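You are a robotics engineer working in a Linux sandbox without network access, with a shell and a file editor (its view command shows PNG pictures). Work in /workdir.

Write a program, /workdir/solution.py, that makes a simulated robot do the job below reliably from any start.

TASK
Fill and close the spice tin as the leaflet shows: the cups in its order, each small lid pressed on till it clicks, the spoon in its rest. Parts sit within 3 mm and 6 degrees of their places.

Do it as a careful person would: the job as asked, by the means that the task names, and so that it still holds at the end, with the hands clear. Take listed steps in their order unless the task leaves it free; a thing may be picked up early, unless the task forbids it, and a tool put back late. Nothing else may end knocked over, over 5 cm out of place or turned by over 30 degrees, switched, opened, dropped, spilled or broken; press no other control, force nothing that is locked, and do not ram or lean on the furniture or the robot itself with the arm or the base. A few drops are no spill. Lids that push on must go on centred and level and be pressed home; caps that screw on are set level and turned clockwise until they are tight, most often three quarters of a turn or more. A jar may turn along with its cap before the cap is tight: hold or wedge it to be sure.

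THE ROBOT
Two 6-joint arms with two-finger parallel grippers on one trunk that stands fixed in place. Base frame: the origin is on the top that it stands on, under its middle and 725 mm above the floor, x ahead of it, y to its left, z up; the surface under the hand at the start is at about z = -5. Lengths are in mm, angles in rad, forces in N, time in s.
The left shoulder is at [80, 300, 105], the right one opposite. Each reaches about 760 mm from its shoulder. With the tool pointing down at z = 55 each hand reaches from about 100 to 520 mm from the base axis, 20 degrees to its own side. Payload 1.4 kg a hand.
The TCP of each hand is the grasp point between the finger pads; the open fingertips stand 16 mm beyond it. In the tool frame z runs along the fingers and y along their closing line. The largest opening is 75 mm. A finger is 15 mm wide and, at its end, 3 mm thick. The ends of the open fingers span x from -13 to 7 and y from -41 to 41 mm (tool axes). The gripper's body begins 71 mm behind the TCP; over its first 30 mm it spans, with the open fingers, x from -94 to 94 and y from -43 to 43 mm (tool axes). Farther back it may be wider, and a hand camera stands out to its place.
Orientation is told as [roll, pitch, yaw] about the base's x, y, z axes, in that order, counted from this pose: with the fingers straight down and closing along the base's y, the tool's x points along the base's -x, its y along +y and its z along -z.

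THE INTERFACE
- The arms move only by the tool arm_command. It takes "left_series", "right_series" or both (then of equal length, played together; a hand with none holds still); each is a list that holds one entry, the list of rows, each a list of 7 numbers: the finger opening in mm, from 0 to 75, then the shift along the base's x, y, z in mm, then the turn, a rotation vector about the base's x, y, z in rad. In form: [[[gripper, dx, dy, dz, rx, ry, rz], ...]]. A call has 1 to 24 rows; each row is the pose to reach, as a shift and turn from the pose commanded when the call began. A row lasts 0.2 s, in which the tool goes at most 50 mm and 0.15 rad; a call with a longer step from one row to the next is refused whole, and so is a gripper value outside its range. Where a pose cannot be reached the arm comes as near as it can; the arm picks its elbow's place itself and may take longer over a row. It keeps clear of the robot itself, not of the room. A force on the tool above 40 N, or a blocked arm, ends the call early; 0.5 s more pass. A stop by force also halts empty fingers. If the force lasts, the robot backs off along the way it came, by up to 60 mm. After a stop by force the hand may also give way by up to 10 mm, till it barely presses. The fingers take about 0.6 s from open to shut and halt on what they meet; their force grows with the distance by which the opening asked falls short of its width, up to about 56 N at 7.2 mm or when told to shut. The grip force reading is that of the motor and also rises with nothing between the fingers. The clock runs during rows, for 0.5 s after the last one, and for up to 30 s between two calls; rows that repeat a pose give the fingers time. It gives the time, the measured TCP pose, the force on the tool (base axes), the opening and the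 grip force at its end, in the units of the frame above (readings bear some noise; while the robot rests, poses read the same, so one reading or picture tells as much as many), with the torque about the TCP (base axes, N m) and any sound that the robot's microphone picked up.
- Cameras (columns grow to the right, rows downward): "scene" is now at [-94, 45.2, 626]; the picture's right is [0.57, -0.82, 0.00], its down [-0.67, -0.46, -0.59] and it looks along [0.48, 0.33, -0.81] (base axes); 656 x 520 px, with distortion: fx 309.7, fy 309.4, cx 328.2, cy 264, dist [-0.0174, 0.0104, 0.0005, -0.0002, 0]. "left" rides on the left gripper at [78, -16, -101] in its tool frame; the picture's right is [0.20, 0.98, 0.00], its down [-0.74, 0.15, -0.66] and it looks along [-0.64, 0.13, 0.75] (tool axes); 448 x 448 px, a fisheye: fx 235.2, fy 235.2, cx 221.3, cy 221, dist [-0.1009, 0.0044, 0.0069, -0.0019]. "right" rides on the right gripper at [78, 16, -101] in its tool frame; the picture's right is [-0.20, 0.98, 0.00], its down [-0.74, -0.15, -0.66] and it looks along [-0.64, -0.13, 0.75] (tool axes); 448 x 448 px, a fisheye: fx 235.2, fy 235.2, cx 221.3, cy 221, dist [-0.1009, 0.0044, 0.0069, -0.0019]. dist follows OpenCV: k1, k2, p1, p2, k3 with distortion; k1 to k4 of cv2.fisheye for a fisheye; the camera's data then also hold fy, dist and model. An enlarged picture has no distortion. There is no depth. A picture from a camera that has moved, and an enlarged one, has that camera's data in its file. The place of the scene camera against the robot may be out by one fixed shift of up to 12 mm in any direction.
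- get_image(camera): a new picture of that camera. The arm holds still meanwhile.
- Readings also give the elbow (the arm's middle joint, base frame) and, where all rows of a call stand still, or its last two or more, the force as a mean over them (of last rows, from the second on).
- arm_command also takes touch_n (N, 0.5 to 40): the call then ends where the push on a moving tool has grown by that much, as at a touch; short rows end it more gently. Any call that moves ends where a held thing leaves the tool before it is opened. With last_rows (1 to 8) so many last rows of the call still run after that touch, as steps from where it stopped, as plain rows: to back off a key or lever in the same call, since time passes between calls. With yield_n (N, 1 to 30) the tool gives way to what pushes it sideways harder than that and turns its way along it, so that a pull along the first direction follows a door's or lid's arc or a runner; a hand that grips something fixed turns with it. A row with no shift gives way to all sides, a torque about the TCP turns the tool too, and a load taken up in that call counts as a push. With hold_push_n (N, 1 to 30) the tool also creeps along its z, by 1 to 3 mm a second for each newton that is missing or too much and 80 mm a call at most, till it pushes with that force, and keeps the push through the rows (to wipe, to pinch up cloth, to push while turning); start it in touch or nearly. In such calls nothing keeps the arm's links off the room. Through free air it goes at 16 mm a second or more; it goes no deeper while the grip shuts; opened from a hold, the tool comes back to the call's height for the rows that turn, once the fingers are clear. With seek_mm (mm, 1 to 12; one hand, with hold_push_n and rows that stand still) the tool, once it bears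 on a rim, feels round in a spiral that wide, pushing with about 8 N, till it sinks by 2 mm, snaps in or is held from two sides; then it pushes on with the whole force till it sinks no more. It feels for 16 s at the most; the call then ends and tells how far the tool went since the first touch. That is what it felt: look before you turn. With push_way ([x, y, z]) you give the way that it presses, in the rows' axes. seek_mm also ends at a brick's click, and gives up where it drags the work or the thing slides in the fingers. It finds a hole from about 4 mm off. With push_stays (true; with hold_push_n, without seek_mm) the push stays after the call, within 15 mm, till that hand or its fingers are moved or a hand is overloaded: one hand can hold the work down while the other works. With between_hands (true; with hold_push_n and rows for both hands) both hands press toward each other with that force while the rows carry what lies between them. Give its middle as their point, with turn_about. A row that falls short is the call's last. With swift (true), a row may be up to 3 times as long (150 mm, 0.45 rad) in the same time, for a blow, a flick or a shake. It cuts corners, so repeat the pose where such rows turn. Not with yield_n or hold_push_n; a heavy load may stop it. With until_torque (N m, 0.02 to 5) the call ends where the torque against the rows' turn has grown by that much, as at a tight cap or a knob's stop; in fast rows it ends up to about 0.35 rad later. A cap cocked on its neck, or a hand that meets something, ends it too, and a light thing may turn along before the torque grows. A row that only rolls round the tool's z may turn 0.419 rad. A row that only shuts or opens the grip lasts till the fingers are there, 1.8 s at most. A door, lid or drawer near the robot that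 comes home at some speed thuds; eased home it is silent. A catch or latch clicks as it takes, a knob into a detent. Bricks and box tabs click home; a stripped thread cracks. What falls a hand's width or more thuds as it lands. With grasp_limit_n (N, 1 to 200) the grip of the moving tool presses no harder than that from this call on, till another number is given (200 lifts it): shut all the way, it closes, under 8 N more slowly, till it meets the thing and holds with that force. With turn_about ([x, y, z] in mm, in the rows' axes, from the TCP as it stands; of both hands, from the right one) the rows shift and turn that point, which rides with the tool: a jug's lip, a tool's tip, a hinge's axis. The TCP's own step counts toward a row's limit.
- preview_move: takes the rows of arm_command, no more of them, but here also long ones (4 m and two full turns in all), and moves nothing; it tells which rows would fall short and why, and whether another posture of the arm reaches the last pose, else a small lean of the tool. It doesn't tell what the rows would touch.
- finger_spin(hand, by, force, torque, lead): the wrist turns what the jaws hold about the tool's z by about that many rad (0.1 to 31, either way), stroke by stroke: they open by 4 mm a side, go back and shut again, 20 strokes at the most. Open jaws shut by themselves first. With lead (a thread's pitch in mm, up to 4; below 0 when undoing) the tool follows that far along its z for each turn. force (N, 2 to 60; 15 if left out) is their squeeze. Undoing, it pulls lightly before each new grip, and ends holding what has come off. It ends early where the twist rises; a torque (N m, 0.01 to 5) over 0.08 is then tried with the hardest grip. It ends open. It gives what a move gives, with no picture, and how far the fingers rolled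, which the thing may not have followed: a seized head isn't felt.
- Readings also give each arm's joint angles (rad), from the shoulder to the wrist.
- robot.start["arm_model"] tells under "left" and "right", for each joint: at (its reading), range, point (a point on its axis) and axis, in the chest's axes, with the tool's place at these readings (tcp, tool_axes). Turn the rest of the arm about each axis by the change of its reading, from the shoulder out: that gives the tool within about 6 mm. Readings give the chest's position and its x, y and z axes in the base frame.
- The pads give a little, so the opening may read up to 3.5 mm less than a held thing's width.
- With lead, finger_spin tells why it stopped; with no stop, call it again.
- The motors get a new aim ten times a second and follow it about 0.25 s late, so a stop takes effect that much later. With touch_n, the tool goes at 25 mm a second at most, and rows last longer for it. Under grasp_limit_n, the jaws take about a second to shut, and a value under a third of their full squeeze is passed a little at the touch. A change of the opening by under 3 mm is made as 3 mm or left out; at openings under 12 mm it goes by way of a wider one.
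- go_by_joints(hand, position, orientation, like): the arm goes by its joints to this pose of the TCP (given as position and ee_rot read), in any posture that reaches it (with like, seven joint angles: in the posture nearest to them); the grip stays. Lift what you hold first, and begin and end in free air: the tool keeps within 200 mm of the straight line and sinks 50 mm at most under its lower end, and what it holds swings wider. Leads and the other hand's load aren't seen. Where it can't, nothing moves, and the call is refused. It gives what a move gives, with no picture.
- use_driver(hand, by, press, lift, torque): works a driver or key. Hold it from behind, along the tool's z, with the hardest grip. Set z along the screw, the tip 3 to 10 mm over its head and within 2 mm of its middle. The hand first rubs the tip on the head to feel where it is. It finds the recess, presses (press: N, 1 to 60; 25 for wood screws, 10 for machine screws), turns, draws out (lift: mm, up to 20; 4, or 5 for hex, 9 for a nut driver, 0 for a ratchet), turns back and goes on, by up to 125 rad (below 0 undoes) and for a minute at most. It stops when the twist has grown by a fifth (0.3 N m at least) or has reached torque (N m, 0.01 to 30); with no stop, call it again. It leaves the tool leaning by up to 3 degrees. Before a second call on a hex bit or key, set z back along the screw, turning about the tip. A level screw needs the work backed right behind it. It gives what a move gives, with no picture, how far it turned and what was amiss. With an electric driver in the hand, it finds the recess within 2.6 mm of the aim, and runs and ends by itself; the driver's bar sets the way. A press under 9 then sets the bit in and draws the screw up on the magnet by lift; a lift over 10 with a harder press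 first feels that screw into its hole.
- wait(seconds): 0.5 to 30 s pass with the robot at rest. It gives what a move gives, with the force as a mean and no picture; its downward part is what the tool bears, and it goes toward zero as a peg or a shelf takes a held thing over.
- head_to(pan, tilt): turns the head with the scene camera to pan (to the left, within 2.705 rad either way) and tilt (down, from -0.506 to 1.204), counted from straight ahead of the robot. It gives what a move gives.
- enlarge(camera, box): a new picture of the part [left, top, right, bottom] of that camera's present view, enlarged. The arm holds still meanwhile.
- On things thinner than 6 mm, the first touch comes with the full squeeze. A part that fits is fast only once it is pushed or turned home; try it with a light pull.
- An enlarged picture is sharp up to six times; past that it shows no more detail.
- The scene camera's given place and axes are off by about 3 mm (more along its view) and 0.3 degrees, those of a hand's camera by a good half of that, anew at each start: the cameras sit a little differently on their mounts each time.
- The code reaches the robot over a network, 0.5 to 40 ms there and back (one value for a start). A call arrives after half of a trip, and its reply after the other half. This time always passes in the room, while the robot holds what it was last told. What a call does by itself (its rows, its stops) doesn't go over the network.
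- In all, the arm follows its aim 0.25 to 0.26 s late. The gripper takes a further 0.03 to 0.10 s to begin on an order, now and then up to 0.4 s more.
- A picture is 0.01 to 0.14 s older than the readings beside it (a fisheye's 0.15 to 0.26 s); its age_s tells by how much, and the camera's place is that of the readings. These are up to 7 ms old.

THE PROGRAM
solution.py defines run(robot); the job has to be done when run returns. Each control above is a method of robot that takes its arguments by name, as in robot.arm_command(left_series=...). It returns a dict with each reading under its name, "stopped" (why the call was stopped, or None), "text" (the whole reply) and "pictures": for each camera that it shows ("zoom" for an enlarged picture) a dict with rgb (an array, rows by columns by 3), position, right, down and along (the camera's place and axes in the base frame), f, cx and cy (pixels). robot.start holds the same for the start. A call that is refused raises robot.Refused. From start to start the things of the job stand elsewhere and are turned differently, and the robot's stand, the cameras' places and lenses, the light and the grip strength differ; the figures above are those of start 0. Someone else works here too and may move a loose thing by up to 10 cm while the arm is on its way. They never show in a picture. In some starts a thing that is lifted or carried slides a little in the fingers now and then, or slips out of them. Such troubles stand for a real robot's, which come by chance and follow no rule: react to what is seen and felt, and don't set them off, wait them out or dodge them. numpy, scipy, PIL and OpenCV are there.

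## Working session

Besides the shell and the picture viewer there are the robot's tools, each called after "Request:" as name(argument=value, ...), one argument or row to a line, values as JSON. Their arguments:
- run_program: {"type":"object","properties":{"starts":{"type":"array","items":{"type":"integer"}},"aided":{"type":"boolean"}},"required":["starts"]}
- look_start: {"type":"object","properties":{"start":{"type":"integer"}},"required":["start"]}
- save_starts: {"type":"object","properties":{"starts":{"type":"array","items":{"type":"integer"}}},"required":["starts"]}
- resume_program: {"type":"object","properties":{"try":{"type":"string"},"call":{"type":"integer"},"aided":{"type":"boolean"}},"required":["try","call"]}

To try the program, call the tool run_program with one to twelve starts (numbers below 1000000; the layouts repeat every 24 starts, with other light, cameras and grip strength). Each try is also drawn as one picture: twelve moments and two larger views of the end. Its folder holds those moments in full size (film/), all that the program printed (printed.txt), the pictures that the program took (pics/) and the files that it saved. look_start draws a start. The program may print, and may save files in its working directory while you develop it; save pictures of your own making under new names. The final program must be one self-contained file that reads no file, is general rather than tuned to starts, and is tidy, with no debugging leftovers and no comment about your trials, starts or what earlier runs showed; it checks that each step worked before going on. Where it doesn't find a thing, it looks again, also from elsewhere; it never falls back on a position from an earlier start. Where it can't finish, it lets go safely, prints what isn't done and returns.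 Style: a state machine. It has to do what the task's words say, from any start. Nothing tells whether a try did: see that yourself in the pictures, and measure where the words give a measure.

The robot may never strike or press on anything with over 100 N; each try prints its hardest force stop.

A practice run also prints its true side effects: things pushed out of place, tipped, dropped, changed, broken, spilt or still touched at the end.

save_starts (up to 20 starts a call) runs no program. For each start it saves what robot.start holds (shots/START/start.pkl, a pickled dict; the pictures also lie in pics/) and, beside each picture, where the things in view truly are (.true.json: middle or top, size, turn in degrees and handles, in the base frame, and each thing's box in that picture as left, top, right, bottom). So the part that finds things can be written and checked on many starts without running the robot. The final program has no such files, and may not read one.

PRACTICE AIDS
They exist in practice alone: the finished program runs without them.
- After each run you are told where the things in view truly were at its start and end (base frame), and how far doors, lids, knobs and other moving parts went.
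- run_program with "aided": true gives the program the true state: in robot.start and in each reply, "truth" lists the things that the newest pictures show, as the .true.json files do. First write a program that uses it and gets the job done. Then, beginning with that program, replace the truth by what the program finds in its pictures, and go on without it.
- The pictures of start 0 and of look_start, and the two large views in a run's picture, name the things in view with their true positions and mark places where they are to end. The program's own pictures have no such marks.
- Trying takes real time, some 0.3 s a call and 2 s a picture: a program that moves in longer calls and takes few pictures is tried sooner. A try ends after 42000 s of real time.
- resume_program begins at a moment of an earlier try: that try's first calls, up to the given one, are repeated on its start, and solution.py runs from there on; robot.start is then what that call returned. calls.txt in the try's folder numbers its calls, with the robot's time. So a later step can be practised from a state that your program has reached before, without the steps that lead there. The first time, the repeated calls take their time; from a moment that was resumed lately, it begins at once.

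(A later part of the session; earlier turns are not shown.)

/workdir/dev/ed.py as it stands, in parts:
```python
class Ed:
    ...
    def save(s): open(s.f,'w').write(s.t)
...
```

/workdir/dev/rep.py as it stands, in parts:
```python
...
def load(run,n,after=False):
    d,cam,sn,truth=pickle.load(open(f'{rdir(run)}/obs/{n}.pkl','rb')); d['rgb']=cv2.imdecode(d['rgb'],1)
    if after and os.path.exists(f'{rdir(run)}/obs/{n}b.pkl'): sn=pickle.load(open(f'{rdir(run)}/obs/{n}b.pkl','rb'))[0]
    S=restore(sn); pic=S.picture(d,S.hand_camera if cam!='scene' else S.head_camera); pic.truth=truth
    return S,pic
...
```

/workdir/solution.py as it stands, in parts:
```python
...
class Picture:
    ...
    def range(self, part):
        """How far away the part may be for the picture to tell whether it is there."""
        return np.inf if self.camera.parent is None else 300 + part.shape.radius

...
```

View /tmp/mv2.png

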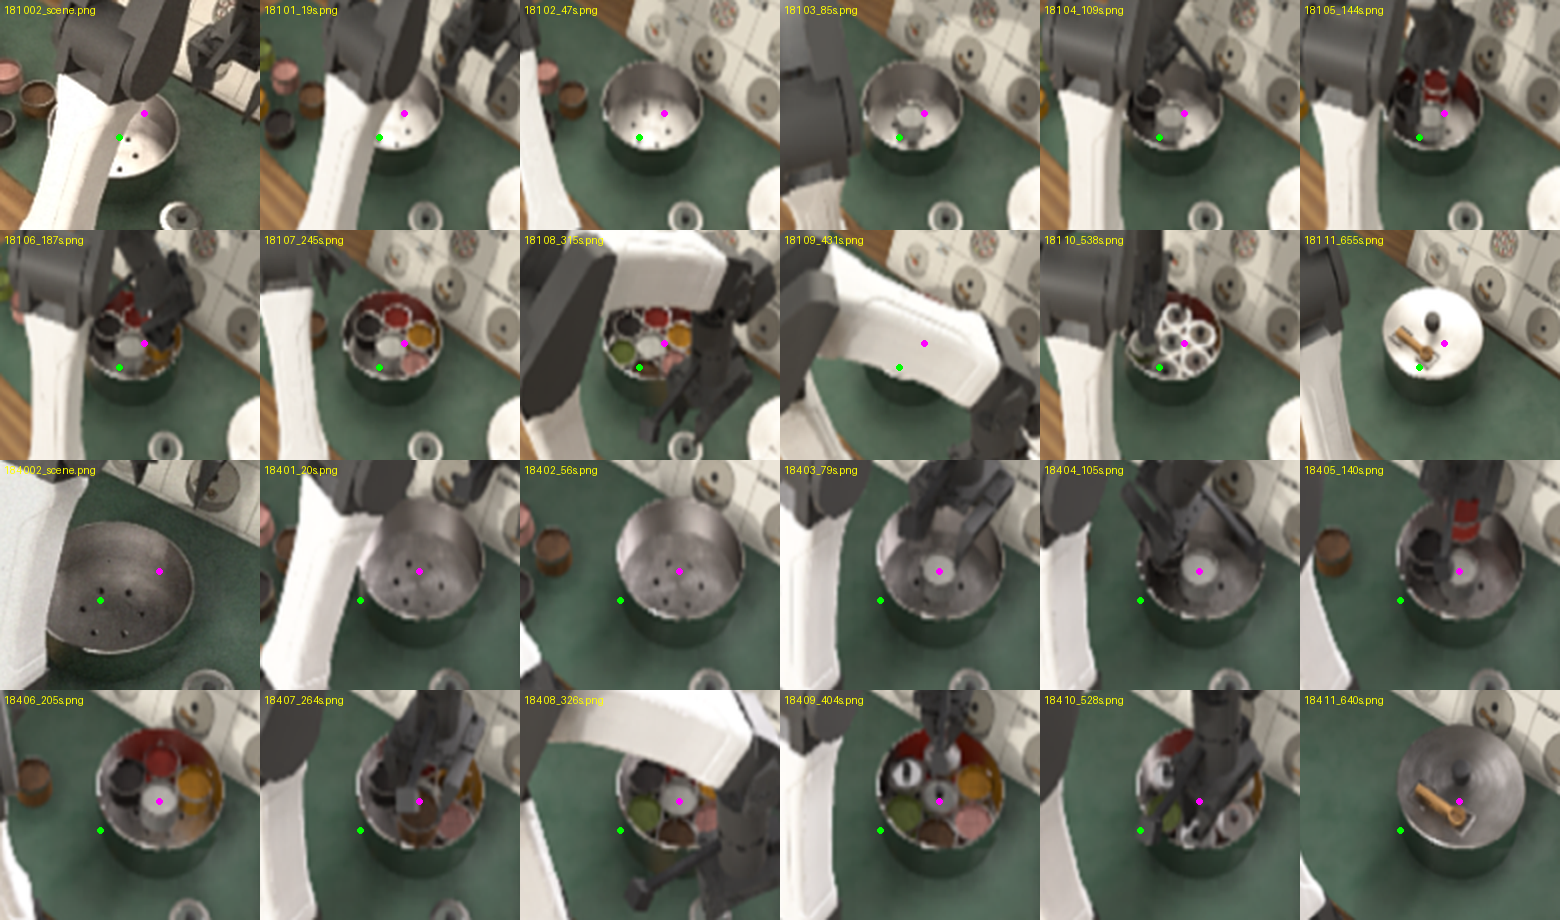

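```bash
cd /workdir && python3 - <<'E'
import json,glob,os,numpy as np
for s in (181,184):
    print(s,[(os.path.basename(f)[:-5],[round(v) for v in json.load(open(f))['position']]) for f in sorted(glob.glob(f'runs/036_start{s}/pics/*.json'))[:22] if json.load(open(f))['position'][0]>0 and json.load(open(f))['position'][1]>0])
ang=dict(m=90,c=30,t=-30,r=-90,u=-150,f=150)
D={
180:((274,369,33,-95),dict(m=(278,429,22),f=(226,402,22),u=(220,343,22),r=(269,310,22)),(274,370,76,-95),(223,375,75,-95),[(275,369,45),(328,394,45)]),
181:((373,416,35,-90),dict(m=(373,475,24),f=(322,446,24),u=(321,385,24),r=(373,357,24)),(374,416,77,-90),(323,416,76,-90),[(373,475,47),(374,416,47),(425,445,47),(373,357,47)]),
182:((308,328,38,-100),dict(s=(309,327,27),t=(354,290,27),c=(365,349,27),m=(318,387,27),f=(261,365,27),u=(252,307,27),r=(299,269,27)),(308,327,80,-99),(258,335,79,-99),[(309,327,50),(365,349,50)]),
183:((267,358,36,-90),dict(f=(215,387,25),u=(216,328,25),r=(267,299,25)),(268,358,78,-89),(215,359,77,-89),[(267,358,47),(319,388,47)]),
184:((349,262,32,-95),dict(t=(398,226,21),m=(354,322,21),f=(300,297,21),u=(295,238,21),r=(344,202,21)),(350,262,74,-95),(298,267,73,-95),[(350,263,43),(404,288,43)]),
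185:((306,335,33,-102),dict(s=(306,336,22),t=(352,296,22),c=(363,354,22),m=(318,395,22),f=(261,375,22),r=(294,277,22)),(307,337,75,-101),(256,348,74,-101),[(318,395,44),(306,336,44)]),
186:((307,374,38,-98),dict(t=(353,337,27),m=(315,434,27),f=(260,411,27),u=(252,352,27),r=(298,315,27)),(307,375,80,-98),(254,382,79,-98),[(306,374,49),(363,396,49),(298,315,49)]),
187:((323,268,31,-98),dict(s=(324,268,20),t=(371,232,20),m=(331,327,20),f=(276,304,20),u=(268,245,20),r=(315,208,20)),(324,268,74,-97),(272,274,73,-97),[(331,327,43),(324,268,43)]),
188:((313,345,33,-101),dict(s=(314,345,22),t=(358,305,22),c=(371,364,22),m=(326,404,22),f=(269,384,22),u=(257,326,22),r=(302,285,22)),(314,344,75,-101),(263,354,74,-101),[(314,345,45),(371,364,45)]),
189:((322,334,31,-101),dict(s=(323,334,20),t=(367,294,20),c=(379,353,20),m=(334,393,20),f=(278,373,20),u=(267,315,20),r=(310,276,20)),(323,334,74,-101),(272,344,73,-101),[(334,393,43),(323,334,43),(367,294,43),(379,353,43)]),
190:((255,390,37,-92),dict(u=(203,362,26),r=(252,331,26)),(255,391,79,-91),(204,393,78,-91),[(255,391,48),(307,419,48)]),
191:((261,377,34,-93),dict(f=(210,409,23),u=(208,350,23),r=(259,318,23)),(262,378,77,-92),(210,381,76,-92),[(262,378,46)]),
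}
u=lambda d:np.array([np.cos(np.radians(d)),np.sin(np.radians(d))])
for s,(t,cups,b,sp,lids) in D.items():
    T=np.array(t[:2]);pl={k:T+60*u(t[3]+90+a) for k,a in ang.items()};pl['s']=T
    ce=max(np.linalg.norm(np.array(v[:2])-pl[k]) for k,v in cups.items())
    le=max(min(np.linalg.norm(np.array(v[:2])-p) for p in pl.values()) for v in lids)
    print(s,f'cups {ce:.1f} dz',{v[2]-t[2] for v in cups.values()},f'lids {le:.1f} dz',{v[2]-t[2] for v in lids},
      f'big {np.linalg.norm(np.array(b[:2])-T):.1f} dz {b[2]-t[2]} turn {b[3]-t[3]}',
      f'spoon {np.linalg.norm(np.array(sp[:2])-(np.array(b[:2])-52*u(b[3]+90))):.1f} dz {sp[2]-t[2]} turn {sp[3]-b[3]}')
E
python3 - <<'E'
from PIL import Image, ImageDraw
import glob,os
o=Image.new('RGB',(1560,4*215))
for n,s in enumerate(range(180,192)):
    fs=sorted(glob.glob(f'/workdir/runs/036_start{s}/film/*.png'))[-2:]
    for k,f in enumerate(fs):
        im=Image.open(f).convert('RGB').resize((656,520))
        cr=im.crop((200,140,500,388)).resize((260,215),Image.LANCZOS)
        ImageDraw.Draw(cr).text((4,4),f'{s} '+os.path.basename(f),fill=(255,255,0))
        i=2*n+k
        o.paste(cr,((i%6)*260,(i//6)*215))
o.save('/tmp/ends.png')
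E
cmp /workdir/solution.py /workdir/runs/036_start191/solution.py && echo same; grep -nE "open\(|truth|pickle|imwrite|\.save\(" /workdir/solution.py | head
```

```text
181 [('000_left', [319, 283, 230]), ('013_zoom', [130, 496, 218]), ('023_zoom', [344, 287, 216]), ('026_zoom', [287, 293, 173]), ('028_zoom', [235, 135, 204])]
184 [('000_left', [321, 283, 215]), ('014_zoom', [132, 496, 217]), ('023_zoom', [318, 188, 217]), ('026_zoom', [294, 159, 172]), ('028_zoom', [204, 46, 190])]
180 cups 1.8 dz {-11} lids 1.0 dz {12} big 1.0 dz 43 turn 0 spoon 0.9 dz 42 turn 0
181 cups 1.0 dz {-11} lids 1.0 dz {12} big 1.0 dz 42 turn 0 spoon 1.0 dz 41 turn 0
182 cups 1.9 dz {-11} lids 1.4 dz {12} big 1.0 dz 42 turn 1 spoon 1.4 dz 41 turn 0
183 cups 1.0 dz {-11} lids 0.0 dz {11} big 1.0 dz 42 turn 1 spoon 2.2 dz 41 turn 0
184 cups 1.6 dz {-11} lids 1.4 dz {11} big 1.0 dz 42 turn 0 spoon 0.5 dz 41 turn 0
185 cups 1.8 dz {-11} lids 1.4 dz {11} big 2.2 dz 42 turn 1 spoon 1.1 dz 41 turn 0
186 cups 1.3 dz {-11} lids 1.0 dz {11} big 1.0 dz 42 turn 0 spoon 1.5 dz 41 turn 0
187 cups 1.2 dz {-11} lids 1.0 dz {12} big 1.0 dz 43 turn 1 spoon 0.5 dz 42 turn 0
188 cups 1.6 dz {-11} lids 1.4 dz {12} big 1.4 dz 42 turn 0 spoon 0.1 dz 41 turn 0
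189 cups 1.8 dz {-11} lids 1.0 dz {12} big 1.0 dz 43 turn 0 spoon 0.1 dz 42 turn 0
190 cups 1.3 dz {-11} lids 1.3 dz {11} big 1.0 dz 42 turn 1 spoon 1.5 dz 41 turn 0
191 cups 1.5 dz {-11} lids 1.4 dz {12} big 1.4 dz 43 turn 1 spoon 1.2 dz 42 turn 0
same
```

View /tmp/ends.png

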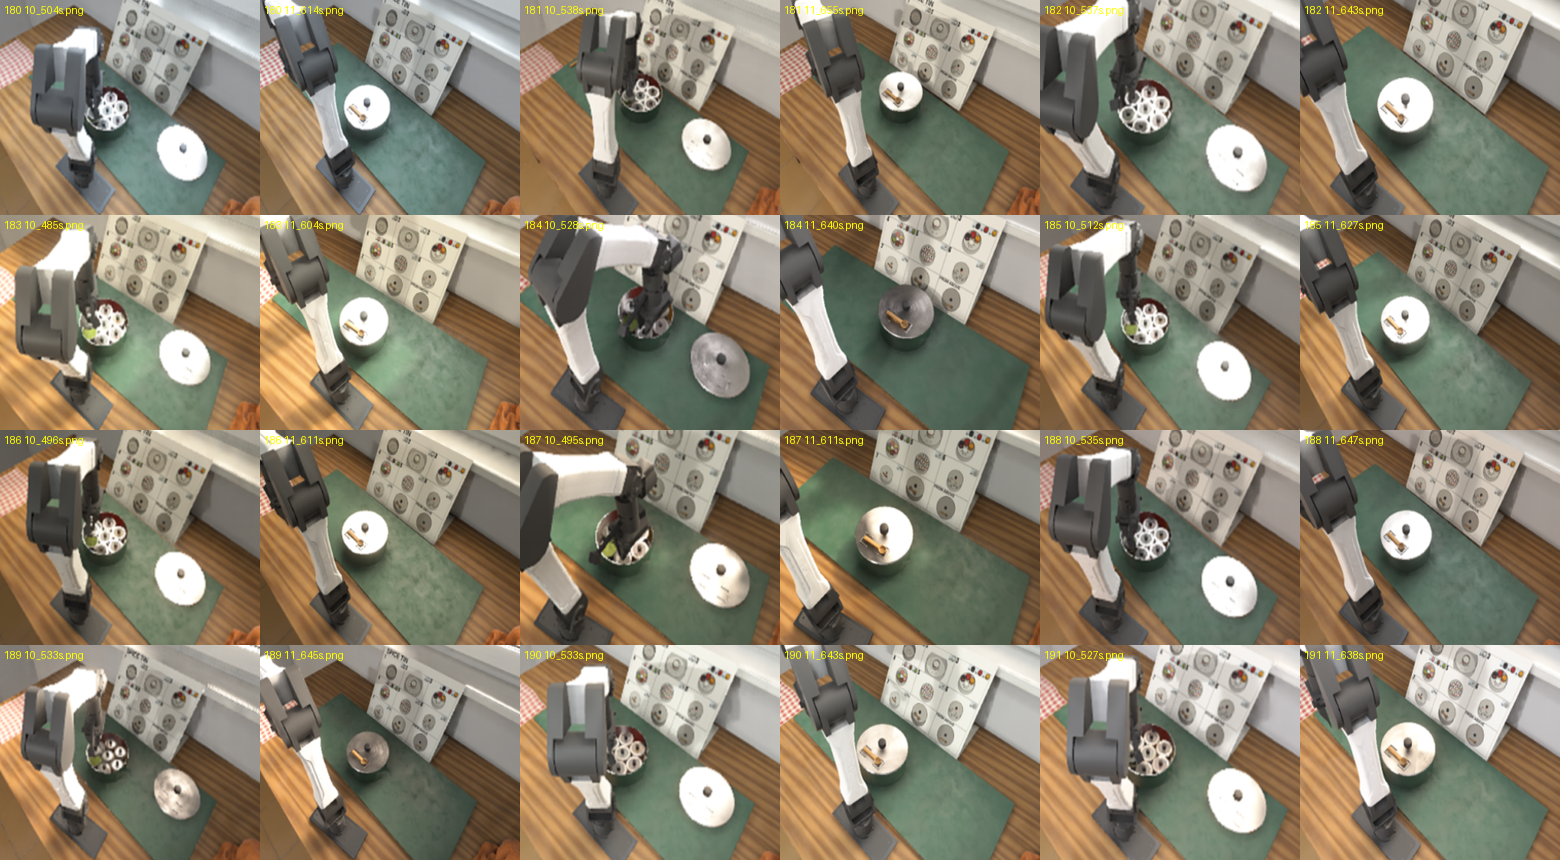

